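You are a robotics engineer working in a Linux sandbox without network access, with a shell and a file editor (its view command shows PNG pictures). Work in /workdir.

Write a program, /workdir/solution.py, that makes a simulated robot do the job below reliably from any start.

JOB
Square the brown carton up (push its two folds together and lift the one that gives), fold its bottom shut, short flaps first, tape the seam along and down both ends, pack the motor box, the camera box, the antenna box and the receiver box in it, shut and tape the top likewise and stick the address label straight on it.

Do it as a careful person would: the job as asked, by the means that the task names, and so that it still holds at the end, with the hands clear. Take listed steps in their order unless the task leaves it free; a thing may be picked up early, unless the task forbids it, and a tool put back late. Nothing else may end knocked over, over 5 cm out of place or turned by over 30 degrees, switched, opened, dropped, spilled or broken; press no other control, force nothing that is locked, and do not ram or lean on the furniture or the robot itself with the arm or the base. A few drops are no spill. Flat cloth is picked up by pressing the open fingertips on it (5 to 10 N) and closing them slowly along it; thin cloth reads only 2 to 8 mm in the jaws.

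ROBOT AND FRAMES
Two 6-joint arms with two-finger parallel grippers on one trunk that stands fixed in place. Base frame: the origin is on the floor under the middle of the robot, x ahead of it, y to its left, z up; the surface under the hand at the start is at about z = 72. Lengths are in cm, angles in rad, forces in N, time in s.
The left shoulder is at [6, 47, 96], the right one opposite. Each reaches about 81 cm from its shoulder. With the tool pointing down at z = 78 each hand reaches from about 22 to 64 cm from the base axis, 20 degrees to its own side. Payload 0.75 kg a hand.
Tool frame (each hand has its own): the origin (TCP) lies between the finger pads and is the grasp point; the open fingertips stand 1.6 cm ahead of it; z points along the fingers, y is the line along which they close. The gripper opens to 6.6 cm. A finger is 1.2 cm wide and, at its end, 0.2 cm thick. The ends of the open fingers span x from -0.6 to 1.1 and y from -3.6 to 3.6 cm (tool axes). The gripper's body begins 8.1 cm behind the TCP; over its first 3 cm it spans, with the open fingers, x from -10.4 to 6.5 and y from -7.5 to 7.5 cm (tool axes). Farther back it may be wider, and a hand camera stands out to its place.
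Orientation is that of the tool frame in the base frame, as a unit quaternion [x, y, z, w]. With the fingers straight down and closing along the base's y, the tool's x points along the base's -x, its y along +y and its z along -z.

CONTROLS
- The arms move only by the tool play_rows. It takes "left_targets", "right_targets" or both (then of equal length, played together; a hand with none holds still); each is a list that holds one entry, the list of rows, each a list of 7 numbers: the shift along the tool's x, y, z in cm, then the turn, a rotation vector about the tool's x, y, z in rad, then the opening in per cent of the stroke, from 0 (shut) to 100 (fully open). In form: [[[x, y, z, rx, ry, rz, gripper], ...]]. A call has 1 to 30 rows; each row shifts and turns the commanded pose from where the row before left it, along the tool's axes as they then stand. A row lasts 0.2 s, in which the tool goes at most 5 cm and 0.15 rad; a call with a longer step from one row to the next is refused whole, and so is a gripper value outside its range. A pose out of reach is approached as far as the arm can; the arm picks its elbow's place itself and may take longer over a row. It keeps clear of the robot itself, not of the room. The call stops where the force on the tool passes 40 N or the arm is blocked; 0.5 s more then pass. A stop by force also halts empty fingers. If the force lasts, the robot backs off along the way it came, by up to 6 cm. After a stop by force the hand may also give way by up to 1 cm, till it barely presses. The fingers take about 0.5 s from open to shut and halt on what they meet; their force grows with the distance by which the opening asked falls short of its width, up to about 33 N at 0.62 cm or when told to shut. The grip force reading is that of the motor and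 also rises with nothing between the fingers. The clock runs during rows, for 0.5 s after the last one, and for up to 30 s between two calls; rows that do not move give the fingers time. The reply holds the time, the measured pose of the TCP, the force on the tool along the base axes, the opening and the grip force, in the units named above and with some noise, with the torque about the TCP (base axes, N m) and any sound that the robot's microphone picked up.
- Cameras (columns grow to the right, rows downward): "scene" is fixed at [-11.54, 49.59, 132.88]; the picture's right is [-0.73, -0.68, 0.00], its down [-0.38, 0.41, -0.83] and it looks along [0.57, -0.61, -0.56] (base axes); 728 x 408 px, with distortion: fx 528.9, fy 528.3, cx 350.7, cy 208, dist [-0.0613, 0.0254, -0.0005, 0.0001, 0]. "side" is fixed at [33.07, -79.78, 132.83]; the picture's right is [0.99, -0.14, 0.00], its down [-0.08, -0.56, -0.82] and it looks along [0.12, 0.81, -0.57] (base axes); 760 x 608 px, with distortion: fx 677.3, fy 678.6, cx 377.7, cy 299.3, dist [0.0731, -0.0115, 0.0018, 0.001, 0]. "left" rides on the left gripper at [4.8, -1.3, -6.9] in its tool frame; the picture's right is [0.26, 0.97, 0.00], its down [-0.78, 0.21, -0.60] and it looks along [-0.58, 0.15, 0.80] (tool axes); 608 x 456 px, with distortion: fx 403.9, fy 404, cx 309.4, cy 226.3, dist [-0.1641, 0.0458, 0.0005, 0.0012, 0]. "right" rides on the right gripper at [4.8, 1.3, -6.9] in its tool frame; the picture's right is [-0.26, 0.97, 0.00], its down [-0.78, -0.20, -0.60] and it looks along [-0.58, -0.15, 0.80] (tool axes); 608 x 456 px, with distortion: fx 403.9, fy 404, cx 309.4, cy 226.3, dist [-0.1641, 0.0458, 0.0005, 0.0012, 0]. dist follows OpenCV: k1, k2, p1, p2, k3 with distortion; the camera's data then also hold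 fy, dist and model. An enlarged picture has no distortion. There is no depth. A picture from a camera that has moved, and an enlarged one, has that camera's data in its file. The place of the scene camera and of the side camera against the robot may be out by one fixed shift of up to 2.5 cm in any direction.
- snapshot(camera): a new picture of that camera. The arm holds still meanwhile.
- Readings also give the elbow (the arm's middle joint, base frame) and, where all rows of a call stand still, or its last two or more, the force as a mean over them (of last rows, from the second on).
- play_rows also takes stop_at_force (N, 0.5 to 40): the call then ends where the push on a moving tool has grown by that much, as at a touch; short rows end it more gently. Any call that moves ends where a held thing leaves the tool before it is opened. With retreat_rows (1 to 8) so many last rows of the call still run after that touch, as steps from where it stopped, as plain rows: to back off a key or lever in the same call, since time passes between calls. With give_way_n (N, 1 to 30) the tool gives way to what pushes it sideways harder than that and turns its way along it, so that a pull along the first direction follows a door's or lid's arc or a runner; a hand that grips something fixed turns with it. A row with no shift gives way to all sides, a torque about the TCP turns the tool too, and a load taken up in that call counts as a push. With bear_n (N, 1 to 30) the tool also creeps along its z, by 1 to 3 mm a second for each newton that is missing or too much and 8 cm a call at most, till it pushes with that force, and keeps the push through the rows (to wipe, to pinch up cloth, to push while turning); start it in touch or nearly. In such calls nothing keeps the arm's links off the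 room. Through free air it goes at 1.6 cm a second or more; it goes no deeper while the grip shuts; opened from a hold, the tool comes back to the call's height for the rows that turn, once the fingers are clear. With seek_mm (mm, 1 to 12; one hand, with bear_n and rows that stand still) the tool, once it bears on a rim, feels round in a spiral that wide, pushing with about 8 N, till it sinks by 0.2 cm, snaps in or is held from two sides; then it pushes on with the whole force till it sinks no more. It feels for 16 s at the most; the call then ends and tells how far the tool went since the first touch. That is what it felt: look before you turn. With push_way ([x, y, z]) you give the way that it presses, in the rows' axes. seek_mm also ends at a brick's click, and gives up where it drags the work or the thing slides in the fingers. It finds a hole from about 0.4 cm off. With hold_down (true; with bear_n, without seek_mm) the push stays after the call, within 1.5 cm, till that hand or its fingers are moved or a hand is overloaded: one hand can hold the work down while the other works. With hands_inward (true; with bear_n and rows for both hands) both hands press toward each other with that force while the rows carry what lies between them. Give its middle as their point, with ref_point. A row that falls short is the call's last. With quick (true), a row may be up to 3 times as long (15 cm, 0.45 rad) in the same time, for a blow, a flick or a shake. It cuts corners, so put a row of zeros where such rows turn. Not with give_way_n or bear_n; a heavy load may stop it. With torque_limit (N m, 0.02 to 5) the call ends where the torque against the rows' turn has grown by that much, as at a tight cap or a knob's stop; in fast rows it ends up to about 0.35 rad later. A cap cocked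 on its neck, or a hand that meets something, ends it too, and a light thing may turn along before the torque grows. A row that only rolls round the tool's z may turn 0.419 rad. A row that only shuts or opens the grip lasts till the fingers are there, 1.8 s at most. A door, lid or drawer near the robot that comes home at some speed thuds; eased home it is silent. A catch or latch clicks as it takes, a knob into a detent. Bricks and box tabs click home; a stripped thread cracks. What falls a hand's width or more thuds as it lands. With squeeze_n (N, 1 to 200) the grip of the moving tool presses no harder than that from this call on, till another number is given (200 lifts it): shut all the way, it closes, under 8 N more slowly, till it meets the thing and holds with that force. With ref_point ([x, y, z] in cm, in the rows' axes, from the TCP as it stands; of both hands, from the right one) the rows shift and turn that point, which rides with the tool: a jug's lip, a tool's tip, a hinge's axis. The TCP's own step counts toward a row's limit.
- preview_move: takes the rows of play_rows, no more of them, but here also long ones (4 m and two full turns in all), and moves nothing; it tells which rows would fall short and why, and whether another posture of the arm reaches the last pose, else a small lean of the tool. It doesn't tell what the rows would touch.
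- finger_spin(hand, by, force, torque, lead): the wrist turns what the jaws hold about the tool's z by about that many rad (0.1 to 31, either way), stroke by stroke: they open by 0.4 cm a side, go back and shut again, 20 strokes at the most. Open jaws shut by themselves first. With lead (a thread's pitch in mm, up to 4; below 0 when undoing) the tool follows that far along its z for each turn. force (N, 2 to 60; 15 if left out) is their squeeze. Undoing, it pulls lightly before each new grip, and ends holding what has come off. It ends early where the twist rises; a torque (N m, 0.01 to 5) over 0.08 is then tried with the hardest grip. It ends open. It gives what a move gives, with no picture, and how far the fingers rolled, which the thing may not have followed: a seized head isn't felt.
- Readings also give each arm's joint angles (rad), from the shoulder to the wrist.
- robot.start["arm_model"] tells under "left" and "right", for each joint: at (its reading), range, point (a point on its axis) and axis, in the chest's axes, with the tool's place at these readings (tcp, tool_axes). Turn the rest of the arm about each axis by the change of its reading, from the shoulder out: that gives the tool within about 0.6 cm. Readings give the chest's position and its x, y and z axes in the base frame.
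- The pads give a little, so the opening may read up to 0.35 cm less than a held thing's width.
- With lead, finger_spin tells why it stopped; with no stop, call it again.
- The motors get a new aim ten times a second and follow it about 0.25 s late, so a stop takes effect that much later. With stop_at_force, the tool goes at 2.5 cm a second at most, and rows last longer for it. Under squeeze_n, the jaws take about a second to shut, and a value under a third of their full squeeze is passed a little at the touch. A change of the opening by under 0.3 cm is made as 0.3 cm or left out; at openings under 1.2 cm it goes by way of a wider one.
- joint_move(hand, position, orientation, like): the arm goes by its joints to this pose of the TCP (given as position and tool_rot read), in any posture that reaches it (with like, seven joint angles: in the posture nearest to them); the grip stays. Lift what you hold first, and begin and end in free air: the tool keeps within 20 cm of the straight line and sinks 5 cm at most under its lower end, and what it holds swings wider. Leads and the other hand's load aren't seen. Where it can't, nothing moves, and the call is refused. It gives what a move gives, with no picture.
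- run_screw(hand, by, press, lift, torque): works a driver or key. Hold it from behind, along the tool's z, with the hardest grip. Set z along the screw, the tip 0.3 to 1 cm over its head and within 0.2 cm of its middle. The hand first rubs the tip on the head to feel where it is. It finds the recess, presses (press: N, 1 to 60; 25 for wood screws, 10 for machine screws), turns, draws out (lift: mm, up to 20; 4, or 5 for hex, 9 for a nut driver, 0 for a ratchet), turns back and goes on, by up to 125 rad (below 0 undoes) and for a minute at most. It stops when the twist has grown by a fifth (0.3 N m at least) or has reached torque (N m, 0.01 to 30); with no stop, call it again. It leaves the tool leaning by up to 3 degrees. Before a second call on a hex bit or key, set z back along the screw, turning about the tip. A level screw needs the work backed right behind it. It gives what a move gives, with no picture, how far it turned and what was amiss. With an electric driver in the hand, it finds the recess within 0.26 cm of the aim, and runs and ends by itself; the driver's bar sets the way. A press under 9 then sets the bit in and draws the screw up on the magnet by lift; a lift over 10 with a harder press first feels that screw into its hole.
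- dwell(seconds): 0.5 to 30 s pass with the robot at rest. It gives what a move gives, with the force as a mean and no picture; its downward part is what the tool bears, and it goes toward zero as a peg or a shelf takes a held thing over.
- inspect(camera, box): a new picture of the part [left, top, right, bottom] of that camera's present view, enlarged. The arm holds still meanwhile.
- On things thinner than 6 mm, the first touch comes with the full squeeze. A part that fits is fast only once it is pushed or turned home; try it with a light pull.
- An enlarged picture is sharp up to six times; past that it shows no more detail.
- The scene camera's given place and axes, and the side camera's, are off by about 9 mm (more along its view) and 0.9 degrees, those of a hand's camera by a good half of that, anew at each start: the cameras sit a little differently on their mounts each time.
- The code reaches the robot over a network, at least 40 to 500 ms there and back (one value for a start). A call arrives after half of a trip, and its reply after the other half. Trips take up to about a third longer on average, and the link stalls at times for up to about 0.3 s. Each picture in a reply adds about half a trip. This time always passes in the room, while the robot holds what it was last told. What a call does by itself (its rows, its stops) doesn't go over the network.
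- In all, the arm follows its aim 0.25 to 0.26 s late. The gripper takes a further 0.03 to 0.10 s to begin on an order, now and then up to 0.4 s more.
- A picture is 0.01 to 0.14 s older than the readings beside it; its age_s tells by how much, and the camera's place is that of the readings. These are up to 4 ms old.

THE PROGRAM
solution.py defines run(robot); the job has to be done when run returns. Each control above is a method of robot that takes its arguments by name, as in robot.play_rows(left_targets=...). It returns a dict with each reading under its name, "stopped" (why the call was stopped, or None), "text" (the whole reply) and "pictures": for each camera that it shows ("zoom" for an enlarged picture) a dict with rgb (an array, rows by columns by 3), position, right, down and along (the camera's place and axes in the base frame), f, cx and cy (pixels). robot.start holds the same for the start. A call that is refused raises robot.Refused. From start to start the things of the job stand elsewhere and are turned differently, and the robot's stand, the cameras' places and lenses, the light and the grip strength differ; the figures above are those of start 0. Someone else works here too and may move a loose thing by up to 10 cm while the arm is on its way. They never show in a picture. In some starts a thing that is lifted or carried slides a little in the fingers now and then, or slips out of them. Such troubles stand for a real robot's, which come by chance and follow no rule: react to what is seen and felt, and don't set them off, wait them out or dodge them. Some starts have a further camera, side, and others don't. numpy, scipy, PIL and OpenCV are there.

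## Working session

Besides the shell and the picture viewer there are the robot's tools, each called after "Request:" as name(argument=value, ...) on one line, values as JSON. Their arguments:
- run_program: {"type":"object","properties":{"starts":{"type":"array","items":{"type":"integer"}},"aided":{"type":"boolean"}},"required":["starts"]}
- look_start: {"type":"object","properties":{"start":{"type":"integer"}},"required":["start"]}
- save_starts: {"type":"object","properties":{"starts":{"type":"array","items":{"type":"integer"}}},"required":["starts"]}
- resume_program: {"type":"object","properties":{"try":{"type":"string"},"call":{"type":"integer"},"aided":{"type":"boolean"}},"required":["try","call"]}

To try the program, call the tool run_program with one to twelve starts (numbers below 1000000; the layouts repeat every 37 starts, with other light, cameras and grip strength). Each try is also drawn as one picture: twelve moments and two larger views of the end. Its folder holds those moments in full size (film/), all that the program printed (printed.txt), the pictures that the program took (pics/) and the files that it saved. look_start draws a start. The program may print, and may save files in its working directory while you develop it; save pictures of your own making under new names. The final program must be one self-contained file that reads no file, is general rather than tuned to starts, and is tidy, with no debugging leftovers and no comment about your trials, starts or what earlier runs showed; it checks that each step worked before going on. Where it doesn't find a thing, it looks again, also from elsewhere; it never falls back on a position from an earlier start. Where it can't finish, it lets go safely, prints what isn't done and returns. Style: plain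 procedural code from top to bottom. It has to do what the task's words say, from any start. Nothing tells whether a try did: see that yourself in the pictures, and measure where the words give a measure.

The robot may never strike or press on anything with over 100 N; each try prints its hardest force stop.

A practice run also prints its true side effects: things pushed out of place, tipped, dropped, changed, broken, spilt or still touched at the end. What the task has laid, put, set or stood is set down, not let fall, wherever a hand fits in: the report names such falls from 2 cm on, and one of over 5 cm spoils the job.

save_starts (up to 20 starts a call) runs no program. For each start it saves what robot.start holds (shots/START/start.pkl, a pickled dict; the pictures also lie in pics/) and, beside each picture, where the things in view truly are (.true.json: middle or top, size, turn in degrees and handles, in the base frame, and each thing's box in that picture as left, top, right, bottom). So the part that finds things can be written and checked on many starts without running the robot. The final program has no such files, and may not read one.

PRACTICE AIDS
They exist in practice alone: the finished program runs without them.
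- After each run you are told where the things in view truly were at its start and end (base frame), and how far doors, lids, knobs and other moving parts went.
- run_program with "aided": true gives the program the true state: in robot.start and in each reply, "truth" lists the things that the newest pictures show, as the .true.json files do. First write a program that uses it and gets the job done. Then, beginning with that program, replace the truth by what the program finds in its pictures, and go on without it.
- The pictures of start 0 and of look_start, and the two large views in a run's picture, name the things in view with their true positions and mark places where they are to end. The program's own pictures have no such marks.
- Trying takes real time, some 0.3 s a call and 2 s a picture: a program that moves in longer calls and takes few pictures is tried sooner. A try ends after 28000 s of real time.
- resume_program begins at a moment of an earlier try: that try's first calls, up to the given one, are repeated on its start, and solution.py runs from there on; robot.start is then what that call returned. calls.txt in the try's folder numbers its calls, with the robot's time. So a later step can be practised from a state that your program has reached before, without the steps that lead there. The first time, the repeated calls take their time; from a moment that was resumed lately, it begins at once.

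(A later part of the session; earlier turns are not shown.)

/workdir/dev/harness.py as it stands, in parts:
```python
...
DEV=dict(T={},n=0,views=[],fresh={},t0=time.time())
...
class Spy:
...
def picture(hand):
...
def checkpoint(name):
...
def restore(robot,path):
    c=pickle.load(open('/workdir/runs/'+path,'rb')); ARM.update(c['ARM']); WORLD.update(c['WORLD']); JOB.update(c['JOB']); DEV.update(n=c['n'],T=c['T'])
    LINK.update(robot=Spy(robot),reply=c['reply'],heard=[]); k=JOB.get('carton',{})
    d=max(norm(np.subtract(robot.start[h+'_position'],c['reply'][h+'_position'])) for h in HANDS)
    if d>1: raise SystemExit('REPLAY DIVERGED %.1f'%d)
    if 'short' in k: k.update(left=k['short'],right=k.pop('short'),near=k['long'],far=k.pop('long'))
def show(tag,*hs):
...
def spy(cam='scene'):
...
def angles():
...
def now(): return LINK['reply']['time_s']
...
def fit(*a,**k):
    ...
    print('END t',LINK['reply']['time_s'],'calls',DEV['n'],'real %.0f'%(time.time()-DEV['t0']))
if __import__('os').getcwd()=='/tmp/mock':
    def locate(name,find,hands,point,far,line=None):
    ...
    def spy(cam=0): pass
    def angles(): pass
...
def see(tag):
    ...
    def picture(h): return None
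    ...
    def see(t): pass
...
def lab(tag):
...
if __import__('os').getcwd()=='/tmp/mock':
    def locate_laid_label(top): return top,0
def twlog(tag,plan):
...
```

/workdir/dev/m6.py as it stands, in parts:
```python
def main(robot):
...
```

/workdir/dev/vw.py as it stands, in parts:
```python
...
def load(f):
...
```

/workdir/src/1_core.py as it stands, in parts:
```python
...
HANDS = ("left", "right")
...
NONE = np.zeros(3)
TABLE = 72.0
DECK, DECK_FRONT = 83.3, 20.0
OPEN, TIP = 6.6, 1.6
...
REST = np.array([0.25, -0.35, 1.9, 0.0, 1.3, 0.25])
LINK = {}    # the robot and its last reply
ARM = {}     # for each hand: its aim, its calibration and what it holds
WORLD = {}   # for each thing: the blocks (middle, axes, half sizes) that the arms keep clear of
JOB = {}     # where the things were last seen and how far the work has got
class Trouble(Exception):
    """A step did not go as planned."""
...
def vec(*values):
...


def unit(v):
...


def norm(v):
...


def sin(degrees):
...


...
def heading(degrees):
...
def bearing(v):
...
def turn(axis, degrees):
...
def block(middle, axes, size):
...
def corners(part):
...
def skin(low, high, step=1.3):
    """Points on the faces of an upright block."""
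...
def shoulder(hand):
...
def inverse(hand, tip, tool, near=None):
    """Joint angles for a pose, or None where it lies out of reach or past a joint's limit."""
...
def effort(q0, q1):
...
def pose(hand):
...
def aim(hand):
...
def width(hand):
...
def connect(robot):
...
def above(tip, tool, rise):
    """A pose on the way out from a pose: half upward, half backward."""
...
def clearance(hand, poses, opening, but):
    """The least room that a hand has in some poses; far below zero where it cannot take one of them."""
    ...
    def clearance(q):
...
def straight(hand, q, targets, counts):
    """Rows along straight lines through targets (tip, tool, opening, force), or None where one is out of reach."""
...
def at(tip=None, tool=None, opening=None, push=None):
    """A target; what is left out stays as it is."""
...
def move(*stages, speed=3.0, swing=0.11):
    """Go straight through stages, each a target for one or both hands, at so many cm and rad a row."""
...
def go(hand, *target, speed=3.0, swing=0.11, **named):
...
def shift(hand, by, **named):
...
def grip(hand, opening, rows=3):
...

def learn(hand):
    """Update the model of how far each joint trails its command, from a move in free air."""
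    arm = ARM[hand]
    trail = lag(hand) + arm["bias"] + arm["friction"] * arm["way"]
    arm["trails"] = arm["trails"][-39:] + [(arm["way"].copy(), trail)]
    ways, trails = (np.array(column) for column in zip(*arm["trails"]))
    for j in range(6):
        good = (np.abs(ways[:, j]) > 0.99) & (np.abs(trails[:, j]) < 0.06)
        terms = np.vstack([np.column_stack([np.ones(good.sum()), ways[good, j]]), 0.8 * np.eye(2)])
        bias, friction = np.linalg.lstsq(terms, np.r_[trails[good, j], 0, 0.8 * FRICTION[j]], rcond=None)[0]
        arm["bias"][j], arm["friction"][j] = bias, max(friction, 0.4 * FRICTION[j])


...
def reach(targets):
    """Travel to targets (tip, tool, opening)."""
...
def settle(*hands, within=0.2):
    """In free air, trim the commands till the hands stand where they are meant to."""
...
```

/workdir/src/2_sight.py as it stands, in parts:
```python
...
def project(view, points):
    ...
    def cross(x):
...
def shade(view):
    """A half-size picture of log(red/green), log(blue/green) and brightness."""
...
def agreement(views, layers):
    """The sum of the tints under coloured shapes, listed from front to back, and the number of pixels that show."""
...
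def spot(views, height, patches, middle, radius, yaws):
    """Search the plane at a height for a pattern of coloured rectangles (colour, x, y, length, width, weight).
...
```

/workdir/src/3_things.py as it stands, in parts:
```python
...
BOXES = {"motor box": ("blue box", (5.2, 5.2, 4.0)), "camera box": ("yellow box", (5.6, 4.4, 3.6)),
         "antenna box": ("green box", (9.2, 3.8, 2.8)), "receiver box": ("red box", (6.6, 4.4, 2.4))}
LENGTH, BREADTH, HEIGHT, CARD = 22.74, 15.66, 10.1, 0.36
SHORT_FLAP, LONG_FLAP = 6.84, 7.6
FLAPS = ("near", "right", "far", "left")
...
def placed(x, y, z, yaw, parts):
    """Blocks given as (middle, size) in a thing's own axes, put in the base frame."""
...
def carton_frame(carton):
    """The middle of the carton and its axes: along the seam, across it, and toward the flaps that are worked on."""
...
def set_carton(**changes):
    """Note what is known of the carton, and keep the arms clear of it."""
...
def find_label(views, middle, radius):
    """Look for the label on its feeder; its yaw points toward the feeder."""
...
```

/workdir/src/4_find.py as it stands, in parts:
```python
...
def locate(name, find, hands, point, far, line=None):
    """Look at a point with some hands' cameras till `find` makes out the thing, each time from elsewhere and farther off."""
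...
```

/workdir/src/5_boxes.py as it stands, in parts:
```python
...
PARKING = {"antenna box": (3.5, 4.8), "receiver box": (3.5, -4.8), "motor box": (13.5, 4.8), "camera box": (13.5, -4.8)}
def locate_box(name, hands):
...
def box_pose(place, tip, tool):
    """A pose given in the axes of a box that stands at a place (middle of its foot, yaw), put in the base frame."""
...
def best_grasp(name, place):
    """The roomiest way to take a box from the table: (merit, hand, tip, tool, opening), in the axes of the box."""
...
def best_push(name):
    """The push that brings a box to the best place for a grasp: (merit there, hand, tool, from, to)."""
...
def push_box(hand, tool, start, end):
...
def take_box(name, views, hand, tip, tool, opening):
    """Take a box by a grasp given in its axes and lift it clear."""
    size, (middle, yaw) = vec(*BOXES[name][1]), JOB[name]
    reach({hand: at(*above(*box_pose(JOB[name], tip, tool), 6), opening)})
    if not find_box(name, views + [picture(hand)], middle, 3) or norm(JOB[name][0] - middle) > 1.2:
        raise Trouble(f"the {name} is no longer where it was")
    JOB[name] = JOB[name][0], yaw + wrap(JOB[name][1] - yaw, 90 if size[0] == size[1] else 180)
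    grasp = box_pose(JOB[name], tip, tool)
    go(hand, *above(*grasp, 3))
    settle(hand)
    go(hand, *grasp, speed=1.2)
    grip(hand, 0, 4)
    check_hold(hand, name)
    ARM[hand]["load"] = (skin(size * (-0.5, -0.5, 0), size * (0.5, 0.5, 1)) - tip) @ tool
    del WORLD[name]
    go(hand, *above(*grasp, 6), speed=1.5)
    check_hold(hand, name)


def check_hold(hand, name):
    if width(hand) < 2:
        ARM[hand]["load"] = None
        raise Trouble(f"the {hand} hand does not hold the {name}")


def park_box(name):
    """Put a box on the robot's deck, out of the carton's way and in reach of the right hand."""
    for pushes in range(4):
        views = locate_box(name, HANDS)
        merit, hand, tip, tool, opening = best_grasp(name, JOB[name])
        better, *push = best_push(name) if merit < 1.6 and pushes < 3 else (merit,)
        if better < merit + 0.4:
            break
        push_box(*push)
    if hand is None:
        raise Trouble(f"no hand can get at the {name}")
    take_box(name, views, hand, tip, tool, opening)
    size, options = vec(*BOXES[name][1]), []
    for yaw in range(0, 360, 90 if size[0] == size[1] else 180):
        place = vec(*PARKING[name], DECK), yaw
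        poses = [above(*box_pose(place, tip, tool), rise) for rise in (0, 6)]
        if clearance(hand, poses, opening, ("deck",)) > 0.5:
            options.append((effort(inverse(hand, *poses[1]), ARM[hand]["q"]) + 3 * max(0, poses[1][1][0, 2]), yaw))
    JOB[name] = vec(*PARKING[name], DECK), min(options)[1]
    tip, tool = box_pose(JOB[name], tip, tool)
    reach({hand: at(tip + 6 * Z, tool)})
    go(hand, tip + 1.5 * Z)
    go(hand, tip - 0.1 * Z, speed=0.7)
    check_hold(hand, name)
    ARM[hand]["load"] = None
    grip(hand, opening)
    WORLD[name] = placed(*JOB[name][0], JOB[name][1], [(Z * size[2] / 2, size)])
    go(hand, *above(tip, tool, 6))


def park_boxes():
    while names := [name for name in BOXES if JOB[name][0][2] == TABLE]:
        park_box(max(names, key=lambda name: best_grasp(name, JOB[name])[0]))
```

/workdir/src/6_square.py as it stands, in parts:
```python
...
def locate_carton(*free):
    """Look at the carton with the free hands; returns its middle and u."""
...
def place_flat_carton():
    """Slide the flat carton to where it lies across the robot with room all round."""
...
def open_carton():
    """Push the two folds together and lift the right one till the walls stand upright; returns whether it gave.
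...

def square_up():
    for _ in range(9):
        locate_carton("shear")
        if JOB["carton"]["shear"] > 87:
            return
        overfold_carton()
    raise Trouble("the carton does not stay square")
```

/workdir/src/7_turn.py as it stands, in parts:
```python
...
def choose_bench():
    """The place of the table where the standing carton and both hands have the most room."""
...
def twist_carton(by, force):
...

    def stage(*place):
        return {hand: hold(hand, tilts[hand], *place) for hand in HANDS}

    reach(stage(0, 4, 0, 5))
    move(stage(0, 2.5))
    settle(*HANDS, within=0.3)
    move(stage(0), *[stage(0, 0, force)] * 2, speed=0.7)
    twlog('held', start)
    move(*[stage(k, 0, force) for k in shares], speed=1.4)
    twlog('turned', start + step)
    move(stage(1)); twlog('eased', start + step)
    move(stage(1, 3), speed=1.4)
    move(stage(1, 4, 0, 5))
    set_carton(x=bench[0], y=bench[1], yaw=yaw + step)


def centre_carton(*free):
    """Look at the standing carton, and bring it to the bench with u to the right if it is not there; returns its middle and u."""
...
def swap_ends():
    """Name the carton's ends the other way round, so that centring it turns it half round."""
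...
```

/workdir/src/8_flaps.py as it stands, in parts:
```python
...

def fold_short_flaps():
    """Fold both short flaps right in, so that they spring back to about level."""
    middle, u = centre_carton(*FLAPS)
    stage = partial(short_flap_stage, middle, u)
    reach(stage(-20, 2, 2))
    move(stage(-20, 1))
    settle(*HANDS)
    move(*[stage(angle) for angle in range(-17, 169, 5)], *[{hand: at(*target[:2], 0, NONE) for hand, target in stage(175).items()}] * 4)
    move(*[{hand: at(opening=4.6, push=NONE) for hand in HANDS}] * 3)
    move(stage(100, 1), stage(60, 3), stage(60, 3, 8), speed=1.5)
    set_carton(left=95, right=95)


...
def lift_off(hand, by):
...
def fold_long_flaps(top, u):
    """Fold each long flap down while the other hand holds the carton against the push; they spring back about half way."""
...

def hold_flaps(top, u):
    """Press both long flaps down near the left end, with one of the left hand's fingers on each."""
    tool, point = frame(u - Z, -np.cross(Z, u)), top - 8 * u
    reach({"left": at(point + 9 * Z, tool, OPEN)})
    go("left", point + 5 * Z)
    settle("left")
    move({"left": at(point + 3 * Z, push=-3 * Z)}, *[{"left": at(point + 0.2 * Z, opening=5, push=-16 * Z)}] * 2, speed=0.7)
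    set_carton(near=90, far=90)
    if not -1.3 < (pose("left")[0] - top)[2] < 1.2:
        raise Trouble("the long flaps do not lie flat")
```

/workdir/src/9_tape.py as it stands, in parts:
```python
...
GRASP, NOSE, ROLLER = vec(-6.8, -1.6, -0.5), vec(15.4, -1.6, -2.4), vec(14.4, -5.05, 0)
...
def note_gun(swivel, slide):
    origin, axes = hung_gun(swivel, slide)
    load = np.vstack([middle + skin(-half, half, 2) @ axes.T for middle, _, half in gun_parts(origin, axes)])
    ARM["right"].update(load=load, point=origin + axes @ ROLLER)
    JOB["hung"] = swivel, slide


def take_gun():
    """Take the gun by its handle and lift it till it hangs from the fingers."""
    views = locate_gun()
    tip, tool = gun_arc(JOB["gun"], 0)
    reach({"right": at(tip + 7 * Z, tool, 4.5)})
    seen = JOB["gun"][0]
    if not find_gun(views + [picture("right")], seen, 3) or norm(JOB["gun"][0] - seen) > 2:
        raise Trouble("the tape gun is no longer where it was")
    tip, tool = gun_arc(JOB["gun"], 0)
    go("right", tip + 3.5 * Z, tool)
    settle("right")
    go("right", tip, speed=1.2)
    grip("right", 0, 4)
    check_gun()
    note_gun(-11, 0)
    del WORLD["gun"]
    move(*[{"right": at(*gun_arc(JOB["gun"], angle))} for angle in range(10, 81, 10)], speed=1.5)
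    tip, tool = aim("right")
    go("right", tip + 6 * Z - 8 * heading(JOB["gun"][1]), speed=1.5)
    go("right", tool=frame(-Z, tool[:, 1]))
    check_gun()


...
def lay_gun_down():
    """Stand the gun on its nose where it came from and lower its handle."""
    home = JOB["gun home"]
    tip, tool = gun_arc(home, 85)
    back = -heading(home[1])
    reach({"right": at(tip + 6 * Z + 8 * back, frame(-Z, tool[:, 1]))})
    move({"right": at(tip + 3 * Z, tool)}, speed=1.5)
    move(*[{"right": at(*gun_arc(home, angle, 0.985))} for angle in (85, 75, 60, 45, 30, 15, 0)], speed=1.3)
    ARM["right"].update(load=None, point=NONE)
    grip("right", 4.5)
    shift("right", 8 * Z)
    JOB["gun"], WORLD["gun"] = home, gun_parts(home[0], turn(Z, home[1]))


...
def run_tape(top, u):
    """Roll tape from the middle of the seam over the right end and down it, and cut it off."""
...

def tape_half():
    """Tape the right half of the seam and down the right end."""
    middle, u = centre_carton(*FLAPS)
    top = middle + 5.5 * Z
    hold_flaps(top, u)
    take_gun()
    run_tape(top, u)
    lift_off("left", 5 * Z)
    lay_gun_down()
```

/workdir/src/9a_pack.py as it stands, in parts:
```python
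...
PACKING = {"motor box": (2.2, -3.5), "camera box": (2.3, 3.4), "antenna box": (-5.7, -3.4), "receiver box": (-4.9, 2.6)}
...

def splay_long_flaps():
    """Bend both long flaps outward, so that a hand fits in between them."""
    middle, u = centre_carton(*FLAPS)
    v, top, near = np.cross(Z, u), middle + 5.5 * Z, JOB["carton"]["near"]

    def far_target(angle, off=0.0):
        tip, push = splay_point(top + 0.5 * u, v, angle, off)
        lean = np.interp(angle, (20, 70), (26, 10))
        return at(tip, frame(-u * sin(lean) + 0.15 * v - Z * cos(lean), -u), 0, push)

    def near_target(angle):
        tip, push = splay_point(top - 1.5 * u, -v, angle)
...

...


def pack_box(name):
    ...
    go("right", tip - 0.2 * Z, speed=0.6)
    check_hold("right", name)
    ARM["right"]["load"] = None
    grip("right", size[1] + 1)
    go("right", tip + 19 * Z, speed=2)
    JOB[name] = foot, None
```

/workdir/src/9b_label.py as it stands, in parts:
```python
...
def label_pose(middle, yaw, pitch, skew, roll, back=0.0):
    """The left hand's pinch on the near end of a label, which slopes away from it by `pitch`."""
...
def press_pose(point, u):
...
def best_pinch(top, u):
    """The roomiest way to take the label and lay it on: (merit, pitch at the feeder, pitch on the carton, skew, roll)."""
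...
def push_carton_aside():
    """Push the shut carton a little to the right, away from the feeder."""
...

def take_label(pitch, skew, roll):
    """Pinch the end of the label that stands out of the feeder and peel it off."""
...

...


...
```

```bash
cd /workdir && cp -r src bak/src_0625 && python - <<'E'
import re
def sub(p,a,b,n=1):
    s=open(p).read(); assert a in s,(p,a); open(p,'w').write(s.replace(a,b) if n==0 else s.replace(a,b,n))
# --- label
p='src/9b_label.py'; s=open(p).read()
s=s[:s.index('def take_label')]+'''def take_label():
    """Pinch the end of the label that stands out of the feeder and peel it off."""
    def hold(back, rise=0.0):
        return label_pose(JOB["label"][0] + rise * Z, JOB["label"][1], take, skew, roll, back)

    for pushes in range(3):
        (middle, u), place = locate_carton(), JOB["label"][0]
        locate("label", lambda views, radius: find_label(views, place, radius), ["left"], place, 30)
        merit, take, lay, skew, roll = best_pinch(middle + TOP * Z - u, u)
        if merit > 1.6 or pushes == 2:
            break
        push_carton_aside()
    reach({"left": at(*hold(4, 6), 2.6)})
    go("left", *hold(3))
    settle("left")
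    go("left", *hold(0), speed=0.7)
    settle("left")
    grip("left", 0, 4)
    shift("left", 6 * Z - 4 * heading(JOB["label"][1]), speed=0.7)
    WORLD.pop("label", None)
    ARM["left"]["load"] = skin((-1.5, -3, -4), (7.5, 3, 0), 2) @ turn(Z, JOB["label"][1]).T @ aim("left")[1]
    JOB["pinch"] = lay, skew, roll
    shift("left", 4 * Z); lab('taken')


def locate_laid_label(slope):
    """Where the label lies on the carton and by what angle it is askew; its left end is raised by a slope."""
    def find(views, radius):
        def sheet(x, y, yaw):
            return [("white", [corners(block((x, y, top[2] + 4.5 * sin(slope)), turn(Z, yaw) @ turn(Y, slope), (9, 6, 0.05)))])]

        top, yaw = carton_frame(JOB["carton"])[0] + TOP * Z, JOB["carton"]["yaw"]
        patches = [("white", 0, 0, 9, 6, 1), ("brown", 0, 0, 9, 6, -1), ("brown", 0, 0, 14, 11, 2)]
        JOB["laid"], quality = fit(views, sheet, spot(views, top[2], patches, top, 8, yaw + np.arange(-80, 91, 10)), (0.6, 0.6, 4), 0.3)
        print('   laid', JOB['laid'], quality)
        return quality > 0.2

    top = carton_frame(JOB["carton"])[0] + TOP * Z
    locate("label", find, ["right"], top, 30)
    return vec(*JOB["laid"][:2], top[2]), JOB["laid"][2] - JOB["carton"]["yaw"]


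def press_label(points, u, opening):
    """Press the label down at some points with the right hand's fingertips."""
    reach({"right": at(*press_pose(points[0] + 5 * Z, u), opening)})
    go("right", points[0] + 1.5 * Z)
    settle("right")
    for point in points:
        move({"right": at(point + 1.5 * Z)}, *[{"right": at(point, push=-12 * Z)}] * 3, {"right": at(point + 1.5 * Z, push=NONE)}, speed=0.8)
    shift("right", 5 * Z)


def lay_label():
    """Lay the label on the top along the seam, straighten it, and let go of it once its free end is pressed down."""
    def hold(rise, back=0.0):
        return label_pose(middle + (TOP + rise) * Z - u, yaw, *JOB["pinch"], back)

    if ARM["left"]["load"] is None:
        take_label()
    middle, u = carton_frame(JOB["carton"])[0], heading(JOB["carton"]["yaw"])
    yaw = bearing(u)
    reach({"left": at(*hold(8))})
    ARM["left"]["load"] = np.zeros((1, 3))
    for _ in range(3):
        go("left", *hold(5.4))
        settle("left")
        go("left", *hold(1.4), speed=0.7); lab('down')
        try:
            laid, askew = locate_laid_label(12); print('   askew', askew)
        except Trouble:
            ARM["left"]["load"] = None
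            raise
        if abs(askew) < 3:
            break
        shift("left", 4 * Z)
        yaw -= askew
    press_label([laid + 3.2 * u, laid + 1.0 * u], u, 0); lab('pressed')
    ARM["left"]["load"] = None
    grip("left", 0.8)
    go("left", *hold(1.8, 3.5), speed=0.7); lab('out')
    shift("left", 7 * Z - 5 * u); lab('up')


def smooth_label():
    """Press the whole label down, and see that it lies straight."""
    u = heading(JOB["carton"]["yaw"])
    laid, _ = locate_laid_label(3)
    press_label([laid + along * u for along in (3, 0, -3)], u, 0)
    press_label([laid + along * u for along in (-3.5, 0, 3.5)], u, 4); lab('end')
    askew = locate_laid_label(0)[1]; print('   askew', askew)
    if abs(askew) > 10:
        raise Trouble("the label is askew")
'''
open(p,'w').write(s)
sub('src/3_things.py','LENGTH, BREADTH, HEIGHT, CARD = 22.74, 15.66, 10.1, 0.36','LENGTH, BREADTH, HEIGHT, CARD, TOP = 22.74, 15.66, 10.1, 0.36, 5.3')
# --- tape
p='src/9_tape.py'; s=open(p).read()
s=s[:s.index('def tape_half')]+'''def shows_tape(top, u, view):
    """Whether the right half of the seam and the end below it differ in colour from the card on both sides."""
    v, colours = np.cross(Z, u), shade(view)[..., :2]
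    colours[view["hidden"][::2, ::2]] = np.nan
    for middle, way in [(top + along * u, u) for along in (0, 5, 9)] + [(top + LENGTH / 2 * u - 2.8 * Z, 0.7 * Z)]:
        patch = middle + np.stack(np.meshgrid(*[np.linspace(-1, 1, 7)] * 2), -1) @ (way, v)
        pixels = [(project(view, patch + across * v) / 2).astype(np.float32) for across in (0, -5.3, 5.3)]
        strip, *sides = (np.median(cv2.remap(colours, where, None, cv2.INTER_NEAREST, borderValue=(np.nan,) * 2), axis=(0, 1)) for where in pixels)
        contrasts = [norm(strip - side) for side in sides if np.isfinite(strip - side).all()]
        print('   contrast', np.round(contrasts, 2))
        if min(contrasts, default=0) < 0.045:
            return False
    return (view["eye"] - top) @ u > LENGTH / 2 + 6


def tape_half():
    """Tape the right half of the seam and down the right end."""
    middle, u = centre_carton(*FLAPS)
    top = middle + 5.5 * Z
    hold_flaps(top, u)
    take_gun()
    run_tape(top, u)
    lift_off("left", 5 * Z)
    lay_gun_down()
    locate("tape", lambda views, _: shows_tape(top, u, views[0]), ["right"], top + 6 * u, 34, u)
'''
s=s.replace('''    del WORLD["gun"]\n''','''    WORLD.pop("gun", None)\n''')
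open(p,'w').write(s)
# --- flaps
p='src/8_flaps.py'
sub(p,'''def fold_short_flaps():
    """Fold both short flaps right in, so that they spring back to about level."""
    middle, u = centre_carton(*FLAPS)
''','''def fold_short_flaps(middle, u):
    """Fold both short flaps right in, so that they spring back to about level."""
''')
sub(p,'def hold_flaps(top, u):','''def fold_flaps():
    """Fold the short flaps and then the long ones, till the pictures show all four folded."""
    for _ in range(5):
        middle, u = centre_carton(*FLAPS)
        near, right, far, left = (JOB["carton"][flap] for flap in FLAPS)
        if min(near, far) > 35:
            return
        if min(left, right) < 60 and max(near, far) < 20:
            fold_short_flaps(middle, u)
        else:
            fold_long_flaps(middle + 5.5 * Z, u)
    raise Trouble("the flaps do not stay folded")


def hold_flaps(top, u):''')
# --- pack
p='src/9a_pack.py'
sub(p,'''def splay_long_flaps():
    """Bend both long flaps outward, so that a hand fits in between them."""
    middle, u = centre_carton(*FLAPS)
''','''def splay_long_flaps(middle, u):
    """Bend both long flaps outward, so that a hand fits in between them."""
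''')
sub(p,'''    middle, u = centre_carton(*FLAPS)
    (along, across)''','''    middle, u = centre_carton(*FLAPS)
    if max(JOB["carton"]["near"], JOB["carton"]["far"]) > -18:
        splay_long_flaps(middle, u)
        middle, u = centre_carton(*FLAPS)
    (along, across)''')
sub(p,'''    check_hold("right", name)
    ARM["right"]["load"] = None
    grip("right", size[1] + 1)
    go("right", tip + 19 * Z, speed=2)
    JOB[name] = foot, None
''','''    check_hold("right", name)
    if (pose("right")[0] - tip)[2] > 1:
        go("right", tip + 21 * Z, speed=2)
        raise Trouble(f"something is in the way of the {name}")
    release("right", size[1] + 1)
    JOB[name] = foot, bearing(u)
    go("right", tip + 8 * Z, speed=2)
    total, count = agreement([picture("right")], [(BOXES[name][0], [corners(block(foot + size[2] / 2 * Z, turn(Z, bearing(u)), size))])])
    go("right", tip + 19 * Z)
    print('   in carton', total / (count + 1), count)
    if total <= -0.6 * count:
        raise Trouble(f"the {name} is not to be seen in the carton")
''')
# --- boxes
p='src/5_boxes.py'
sub(p,'''    ARM[hand]["load"] = (skin(size * (-0.5, -0.5, 0), size * (0.5, 0.5, 1)) - tip) @ tool
    del WORLD[name]
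''','''    ARM[hand].update(load=(skin(size * (-0.5, -0.5, 0), size * (0.5, 0.5, 1)) - tip) @ tool, holds=(name, tip, tool, opening))
    del WORLD[name]
''')
s=open(p).read()
s=s[:s.index('def check_hold')]+'''def check_hold(hand, name):
    if width(hand) < 2:
        raise Trouble(f"the {hand} hand does not hold the {name}")


def put_on_deck(hand):
    """Set the box that a hand holds on its place on the robot's deck."""
    name, tip, tool, opening = ARM[hand]["holds"]
    size, options = vec(*BOXES[name][1]), []
    for yaw in range(0, 360, 90):
        place = vec(*PARKING[name], DECK), yaw
        poses = [above(*box_pose(place, tip, tool), rise) for rise in (0, 6)]
        if clearance(hand, poses, opening, ("deck",)) > 0.5:
            askew = 9 * (yaw % 180 > 0 and size[0] > size[1])
            options.append((effort(inverse(hand, *poses[1]), ARM[hand]["q"]) + 3 * max(0, poses[1][1][0, 2]) + askew, yaw))
    if not options:
        raise Trouble(f"there is no room for the {name} on the deck")
    place = vec(*PARKING[name], DECK), min(options)[1]
    tip, tool = box_pose(place, tip, tool)
    reach({hand: at(tip + 6 * Z, tool)})
    go(hand, tip + 1.5 * Z)
    go(hand, tip - 0.1 * Z, speed=0.7)
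    check_hold(hand, name)
    release(hand, opening)
    JOB[name], WORLD[name] = place, placed(*place[0], place[1], [(Z * size[2] / 2, size)])
    go(hand, *above(tip, tool, 6))


def park_box(name):
    """Put a box on the robot's deck, out of the carton's way and in reach of the right hand."""
    for pushes in range(4):
        views = locate_box(name, HANDS)
        if JOB[name][0][2] == DECK:
            return
        merit, hand, tip, tool, opening = best_grasp(name, JOB[name])
        better, *push = best_push(name) if merit < 1.6 and pushes < 3 else (merit,)
        if better < merit + 0.4:
            break
        push_box(*push)
    if hand is None:
        raise Trouble(f"no hand can get at the {name}")
    take_box(name, views, hand, tip, tool, opening)
    put_on_deck(hand)
'''
open(p,'w').write(s)
p='src/1_core.py'
sub(p,'def learn(hand):','''def release(hand, opening):
    ARM[hand].update(load=None, holds=None, point=NONE)
    grip(hand, opening)


def learn(hand):''')
sub(p,'load=None, point=NONE)\n        anchor','load=None, holds=None, point=NONE)\n        anchor')
p='src/9_tape.py'
sub(p,'''    ARM["right"].update(load=None, point=NONE)
    grip("right", 4.5)
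''','''    release("right", 4.5)
''')
sub(p,'ARM["right"].update(load=load, point=origin + axes @ ROLLER)','ARM["right"].update(load=load, holds=("gun",), point=origin + axes @ ROLLER)')
p='src/6_square.py'
sub(p,'''def square_up():
    for''','''def open_up():
    for _ in range(5):
        place_flat_carton()
        if open_carton():
            return set_carton(shear=30)
    raise Trouble("the carton's fold does not give")


def square_up():
    for''')
E
cat > src/9c_job.py <<'E'


# ---------------------------------------------------------------- the job

def back_off(hand):
    """Take a hand a little way out of where it is, by the first straight move that is in reach."""
    tip, tool = aim(hand)
    for way in (unit(Z - tool[:, 2]), Z, -tool[:, 2], unit(shoulder(hand) + 20 * Z - tip)):
        if straight(hand, ARM[hand]["q"], [(tip, tool, 0, NONE), (tip + 10 * way, tool, 0, NONE)], [6]):
            return go(hand, tip + 10 * way, speed=1.5)


def note_loss(hand):
    """Where a thing has left a hand, expect it below that hand."""
    name, tip = ARM[hand]["holds"][0], pose(hand)[0]
    if name in BOXES:
        JOB[name] = vec(*tip[:2], DECK if tip[0] < DECK_FRONT else TABLE), 0
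    ARM[hand].update(load=None, holds=None, point=NONE)


def let_go():
    """Take the pressure off, back both hands away and put down what they hold."""
    for hand in HANDS:
        if ARM[hand]["holds"] and width(hand) < 1.5:
            note_loss(hand)
    loose = {hand: at(opening=min(width(hand) + 2, OPEN) if ARM[hand]["load"] is None else None, push=NONE) for hand in HANDS}
    move(loose, loose, loose)
    for hand in HANDS:
        back_off(hand)
    for hand in HANDS:
        if ARM[hand]["holds"] == ("gun",):
            lay_gun_down()
        elif ARM[hand]["holds"]:
            put_on_deck(hand)


def attempt(step, *args):
    """Do a step; where it goes wrong, get the hands clear and begin it again."""
    for tries_left in (3, 2, 1, 0):
        try:
            return step(*args)
        except (Trouble, LINK["robot"].Refused) as trouble:
            print(f"{step.__name__.replace('_', ' ')}: {trouble}")
            if step is not let_go:
                attempt(let_go)
            if not tries_left:
                raise Trouble(trouble) from None


def make_room():
    attempt(look_round)
    JOB["gun home"] = JOB["gun"]
    while names := [name for name in BOXES if JOB[name][0][2] == TABLE]:
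        attempt(park_box, max(names, key=lambda name: best_grasp(name, JOB[name])[0]))


def put_carton_up():
    attempt(open_up)
    attempt(square_up)
    choose_bench()
    attempt(stand_up)


def tape_seam():
    attempt(tape_half)
    swap_ends()
    attempt(tape_half)


def pack_boxes():
    attempt(turn_over)
    for name in PACKING:
        attempt(pack_box, name)


def stick_label():
    attempt(lay_label)
    attempt(smooth_label)


def run(robot):
    connect(robot)
    shut = partial(attempt, fold_flaps)
    steps = [("finding the things", make_room), ("squaring the carton up", put_carton_up), ("folding its bottom shut", shut),
             ("taping the bottom", tape_seam), ("packing the boxes", pack_boxes), ("shutting the top", shut),
             ("taping the top", tape_seam), ("sticking the label on", stick_label)]
    try:
        while steps:
            steps[0][1]()
            del steps[0]
        attempt(travel, {hand: (REST, OPEN) for hand in HANDS})
    except Trouble as trouble:
        print(f"Stopped, because {trouble}. Not done: {', '.join(name for name, _ in steps) or 'going to rest'}.")
E
grep -n "del WORLD\|WORLD.pop" src/*.py; cat dev/mk
```

```text
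src/4_find.py:71:    del WORLD["unseen"]
src/5_boxes.py:89:    del WORLD[name]
src/9_tape.py:47:    WORLD.pop("gun", None)
src/9b_label.py:62:    WORLD.pop("label", None)
#!/bin/bash
cd /workdir; (for f in $(ls src/[0-9]*.py | LC_ALL=C sort); do cat $f; done; if [ -n "$1" ]; then cat dev/harness.py "$@"; fi) > solution.py; python3 -c "import ast;ast.parse(open('solution.py').read())"; date +%H:%M:%S
```

```bash
cd /workdir && python - <<'E'
p='src/5_boxes.py'; s=open(p).read()
s=s.replace('if width(hand) < 2:','if width(hand) < 1.5:').replace('    del WORLD[name]\n','    WORLD.pop(name, None)\n'); open(p,'w').write(s)
p='src/4_find.py'; s=open(p).read()
s=s.replace('''    del WORLD["unseen"]
''','''    del WORLD["unseen"]
''')
open(p,'w').write(s)
p='src/9_tape.py'; s=open(p).read()
for t in ('beside','above','c1','c2','c4','lean'): s=s.replace("; see('%s')"%t,'')
open(p,'w').write(s)
p='src/7_turn.py'; s=open(p).read()
s=s.replace("    twlog('held', start)\n",'').replace("    twlog('turned', start + step)\n",'')
open(p,'w').write(s)
p='dev/harness.py'; s=open(p).read()
a=s.index('def run(robot):'); b=s.index("if __import__('os').getcwd()=='/tmp/mock':")
s=s[:a]+'''MOCK=__import__('os').getcwd()=='/tmp/mock'
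_print=print; _log=open('log.txt','w',buffering=1); DEV.update(depth=0,seen={},skip=None,troubles=[],stop=None,ck=None)
def print(*a,**k):
    _print(*a,file=_log)
    if MOCK or DEV.get('loud'): _print(*a)
_run,_attempt,_connect=run,attempt,connect
class Enough(Exception): pass
def attempt(step,*a):
    if DEV['depth'] or step is let_go: return _attempt(_noting(step),*a) if step is not let_go else _attempt(step,*a)
    n=step.__name__; DEV['seen'][n]=DEV['seen'].get(n,0)+1; tag=n+str(DEV['seen'][n])
    if DEV['skip']:
        if DEV['skip']!=tag and not (n=='park_box' and DEV['skip'].startswith(n)): return
        DEV['skip']=None; restore(LINK['robot'].robot,DEV['ck'])
    elif DEV['stop']==tag: raise Enough()
    else: checkpoint(tag)
    DEV['depth']+=1; DEV['step']=tag
    try: return _attempt(_noting(step),*a)
    finally:
        DEV['depth']-=1
        if 'carton' in JOB and not MOCK: angles()
def _noting(step):
    def f(*a):
        try: return step(*a)
        except (Trouble,LINK['robot'].Refused) as e:
            tb=traceback.extract_tb(e.__traceback__); DEV['troubles'].append('%s@%d %s: %s'%(DEV['step'],DEV['n'],'>'.join(x.name for x in tb[2:5]),str(e)[:60]))
            print('TROUBLE',now(),'call',DEV['n'],' > '.join('%s:%d'%(x.name,x.lineno) for x in tb[1:]),e)
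            if not MOCK: spy(); show('at')
            raise
    f.__name__=step.__name__; return f
def connect(robot):
    if DEV['ck']: restore(robot,DEV['ck'])
    else: _connect(Spy(robot))
def whole(robot,ck=None,stop=None):
    DEV.update(ck=ck,skip=ck and ck.split('ck_')[1][:-4],stop=stop); _run(robot); checkpoint('end')
def run(robot):
    try: main(robot)
    except Enough: checkpoint(DEV['stop'])
    except Exception:
        e=traceback.format_exc(); print(e); _print(e[-500:])
    _print('END',DEV.get('step'),'t',LINK['reply']['time_s'],'calls',DEV['n'],'real %.0f'%(time.time()-DEV['t0']),*['\\n '+t for t in DEV['troubles'][:6]])
'''+s[b:]
s=s.replace("    def locate_laid_label(top): return top,0","    def locate_laid_label(slope): return carton_frame(JOB['carton'])[0]+TOP*Z,0\n    def agreement(*a): return 1,1")
s=s.replace("    LINK.update(robot=Spy(robot),reply=c['reply'],heard=[]); k=JOB.get('carton',{})","    LINK.update(robot=Spy(robot),reply=c['reply'],heard=[]); k=JOB.get('carton',{})\n    for h in HANDS: ARM[h].setdefault('holds',None)")
s=s.replace("c=pickle.load(open('/workdir/runs/'+path,'rb')); ARM.update","c=pickle.load(open('/workdir/runs/'+path,'rb')); WORLD.clear(); ARM.update")
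open(p,'w').write(s)
E
cp runs/098_start0/ck_top.pkl runs/098_start0/ck_lay_label1.pkl
cat > dev/r <<'E'
#!/bin/bash
# r [ck [stop]] : build the whole-job dev version
cd /workdir; python3 - "$@" > dev/m0.py <<'P'
import sys,os
a=sys.argv[1:]+['','']
print("def main(robot):\n    DEV['loud']=%r; whole(robot,%r,%r)"%(bool(os.environ.get('LOUD')),a[0] if a[0] not in('','-') else None,a[1] or None))
P
dev/mk dev/m0.py
E
chmod +x dev/r; LOUD=1 dev/r 098_start0/ck_lay_label1.pkl && python dev/mock.py 0 098_start0/ck_top.pkl | tail -20
```

```text
06:17:24
   pinch (2.01, 13, 25, -20, -1)
   askew 0
CHECKPOINT smooth_label1 call 674 t=1135.2 real=1
   askew 0
CHECKPOINT travel1 call 686 t=1164.4 real=1
CHECKPOINT end call 687 t=1168.1 real=1
END travel1 t 1168.1 calls 687 real 1
MOCK OK 34 calls 1168.1 s
```

Request:
resume_program(try="098_start0", call=653, aided=true)

```text
start 0: the program ran to its end; ended at 1305 s after 122 calls; force stops 0; side effects: ct label is still touched; picture: runs/100_start0/film.png
truly, at the start (base frame, cm): brown carton middle [44.3, -10.8, 72.2], turned -108.0 degrees; motor box middle [37.4, 23.9, 74.0], turned 157.0 degrees; brown carton inside top [40.1, -9.4, 79.8], turned -108.0 degrees; camera box middle [31.3, 6.9, 73.8], turned 117.0 degrees; antenna box middle [46.6, 22.0, 73.4], turned -79.0 degrees; receiver box middle [41.0, 9.2, 73.2], turned 88.0 degrees; address label middle [56.1, 13.2, 79.5], turned -66.0 degrees; label feeder middle [59.6, 14.8, 75.7], turned -66.0 degrees; brown carton left bottom flap middle [37.3, -4.9, 72.8], turned to 0.0 degrees (shut 90.0, open 0.0); brown carton back bottom flap middle [31.3, -22.4, 73.1], turned to 0.0 degrees (shut 90.0, open 0.0); brown carton front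 bottom flap middle [35.9, -8.1, 72.2], turned to 0.0 degrees (shut 90.0, open 0.0); brown carton back wall middle [39.8, -25.1, 73.1], turned to 178.0 degrees (shut 90.0, open 0.0); brown carton right bottom flap middle [30.6, -25.8, 72.4], turned to -0.0 degrees (shut 90.0, open 0.0); brown carton left wall middle [45.4, -7.5, 72.8], turned to 2.0 degrees (shut 90.0, open 0.0); brown carton right wall middle [38.7, -28.4, 72.4], turned to 2.0 degrees (shut 90.0, open 0.0); brown carton back top flap middle [48.2, -27.8, 73.1], turned to 0.0 degrees (shut 90.0, open 0.0)
truly, at the end (base frame, cm): brown carton middle [48.2, -3.5, 77.2], turned -99.0 degrees; address label middle [36.8, 42.7, 112.5], turned -179.0 degrees; brown carton right top flap middle [39.4, -9.7, 81.8], turned to 91.6 degrees (shut 90.0, open 0.0); brown carton right wall middle [38.9, -13.5, 77.2], turned to 89.0 degrees (shut 90.0, open 0.0); brown carton front top flap middle [44.4, -2.9, 82.3], turned to 90.4 degrees (shut 90.0, open 0.0); brown carton back top flap middle [36.7, -2.0, 82.3], turned to 90.3 degrees (shut 90.0, open 0.0); brown carton left top flap middle [41.7, 4.8, 81.5], turned to 95.8 degrees (shut 90.0, open 0.0); brown carton back wall middle [32.9, -1.4, 77.2], turned to 91.0 degrees (shut 90.0, open 0.0)
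truly, parts that move: brown carton left bottom flap turns from 90 (shut) to 0 (open) degrees: 0 at the start, 0 to 0 on the way, 0 at the end; brown carton back bottom flap turns from 90 (shut) to 0 (open) degrees: 0 at the start, 0 to 90 on the way, 90 at the end; brown carton front bottom flap turns from 90 (shut) to 0 (open) degrees: 0 at the start, 0 to 0 on the way, 0 at the end; brown carton back wall turns from 90 (shut) to 0 (open) degrees: 178 at the start, 91 to 178 on the way, 91 at the end; brown carton right bottom flap turns from 90 (shut) to 0 (open) degrees: -0 at the start, -0 to 89.7 on the way, 89.7 at the end; brown carton left wall turns from 90 (shut) to 0 (open) degrees: 2 at the start, 2 to 89 on the way, 89 at the end; brown carton right wall turns from 90 (shut) to 0 (open) degrees: 2 at the start, 2 to 89 on the way, 89 at the end; brown carton back top flap turns from 90 (shut) to 0 (open) degrees: 0 at the start, 0 to 90.5 on the way, 90.3 at the end
M [40.6 -2.3 77.2] 
   laid [ 37.25 -21.03  -5.13] 0.9623717903110312
   askew 87.98342684180987
TROUBLE 1177.2 call 704 smooth_label:1924 the label is askew
   at t=1177.2 l p=[ 36.4  39.3 106.2] p-aim=[-0.1   0.1   0.07] lag=[ 11   8  -6 -13   4  13] F=[2. 0. 1.] w=6.55
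   at t=1177.2 r p=[ 43.7 -18.4 100.2] p-aim=[-0.08  0.09  0.24] lag=[  0   4  -2 -10  -1  12] F=[ 2.  0. -5.] w=6.61
smooth label: the label is askew
   laid [ 37.6  -20.85  -3.5 ] 0.9659245794142214
   label end [-43.8  -9.4  25.7] askew 9 tilt 93 [98.1, 107.8] left tip [-40.5 -10.5  29.1] M [40.6 -2.3 77.2] 
   laid [ 37.38 -21.25  -0.71] 0.96979431444378
   askew 92.40296554556384
TROUBLE 1219.3 call 728 smooth_label:1924 the label is askew
   at t=1219.3 l p=[ 36.6  39.4 106.3] p-aim=[0.04 0.18 0.09] lag=[ 13   6  -4 -11   7  17] F=[ 2. -0.  0.] w=6.55
   at t=1219.3 r p=[ 43.7 -18.4 100.1] p-aim=[-0.13  0.11  0.17] lag=[  1   2  -2 -14  -5  19] F=[ 1.  1. -7.] w=6.61
smooth label: the label is askew
   laid [ 37.61 -21.07  -3.59] 0.9623382039152818
   label end [-43.9  -9.4  25.7] askew 10 tilt 93 [98.1, 107.8] left tip [-40.6 -10.5  29.1] M [40.6 -2.3 77.2] 
   laid [ 37.7  -20.92   9.96] 0.9684107541819432
   askew 103.07670369155774
TROUBLE 1260.1 call 750 smooth_label:1924 the label is askew
   at t=1260.1 l p=[ 36.6  39.5 106.3] p-aim=[0.08 0.28 0.11] lag=[13  9 -7 -6 12  8] F=[2. 1. 1.] w=6.55
   at t=1260.1 r p=[ 43.7 -18.4 100.3] p-aim=[-0.07  0.09  0.29] lag=[ 0  4  0 -9 -3  9] F=[-0.  1. -6.] w=6.61
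smooth label: the label is askew
   laid [ 37.63 -20.6   -4.29] 0.964166936367819
   label end [-43.7  -9.5  25.7] askew 9 tilt 92 [98.1, 107.7] left tip [-40.5 -10.6  29. ] M [40.6 -2.3 77.2] 
   laid [ 37.21 -21.54  -1.86] 0.9633675608915441
   askew 91.2573732373396
TROUBLE 1299.4 call 771 smooth_label:1924 the label is askew
   at t=1299.4 l p=[ 36.5  39.4 106.2] p-aim=[-0.05  0.19  0.03] lag=[  8  11 -11  -4  12   6] F=[ 3. -0.  1.] w=6.55
   at t=1299.4 r p=[ 43.8 -18.5 100.2] p-aim=[-0.04 -0.04  0.22] lag=[  5   4  -4 -16  -3  21] F=[ 2.  1. -7.] w=6.61
smooth label: the label is askew
   carton [48.2, -3.5, 77.2] -99.0 90 Bt=90.3 Ft=90.4 Lt=95.8 Rt=91.6
Stopped, because the label is askew. Not done: sticking the label on.
CHECKPOINT end call 775 t=1304.9 real=179
END smooth_label1 t 1304.9 calls 775 real 179 
 smooth_label1@704 : the label is askew 
 smooth_label1@728 : the label is askew 
 smooth_label1@750 : the label is askew 
 smooth_label1@771 : the label is askew
```

```bash
cd /workdir && head -14 runs/100_start0/log.txt | cut -c1-200; tail -n +1 runs/100_start0/calls.txt | sed -n '672,692p' | cut -c1-110
```

```text
     1083.3 carton  x 39.3 y -9.3 yaw -93.1 err [-0.2  0.1  0. ] yaw -1.1 q=0.87 cpu 0.2
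     1087.0 label err [-0.4  0.7] yaw 2.2 q=0.93 cpu 0.1 
   pinch (2.01, 13, 25, -20, -1)
   label taken [-21.7  12.2  10.7] askew -64 tilt 21 [86.4, 89.4] left tip [-20.8   9.2  11.8] M [39.5 -9.6 77.2] 
   label down [-0.7  0.2  6.2] askew -3 tilt 11 [82.4, 84.5] left tip [-4.2 -0.1  6.7] M [39.5 -9.6 77.2] 
   laid [ 39.58  -8.07 -94.43] 0.8954502552060678
   askew -1.3142623311326673
   label pressed [-0.6  0.3  6.2] askew -3 tilt 11 [82.4, 84.5] left tip [-4.2 -0.   6.6] M [39.5 -9.6 77.2] 
   label out [-0.6  0.2  6. ] askew -3 tilt 13 [82.4, 84.0] left tip [-4.1 -0.1  6.6] M [40.2 -6.5 77.2] 
   label up [-3.3  0.3 10.4] askew -6 tilt 61 [83.6, 91.6] left tip [-5.  -0.1 13.7] M [40.5 -2.3 77.2] 
   carton [48.1, -3.5, 77.2] -99.0 90 Bt=90.3 Ft=90.5 Lt=95.8 Rt=91.6
CHECKPOINT smooth_label1 call 687 t=1140.8 real=56
   laid [ 39.69 -16.21  -4.7 ] 0.9432687419734589
   label end [-43.8  -9.4  25.7] askew 10 tilt 95 [98.0, 107.8] left tip [-40.4 -10.7  29. ] M [40.6 -2.3 77.2] 
672 1119.6 s snapshot
673 1121.8 s play_rows
674 1121.8 s snapshot
675 1125.6 s play_rows
676 1126.6 s play_rows
677 1127.4 s play_rows
678 1128.2 s play_rows
679 1131.4 s play_rows
680 1135.0 s play_rows
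681 1136.0 s play_rows
682 1136.1 s snapshot
683 1137.5 s play_rows
684 1139.4 s play_rows
685 1139.5 s snapshot
686 1140.8 s play_rows
687 1140.9 s snapshot
688 1144.4 s play_rows
689 1144.5 s snapshot
690 1147.3 s play_rows
691 1148.3 s play_rows
692 1151.5 s play_rows
```

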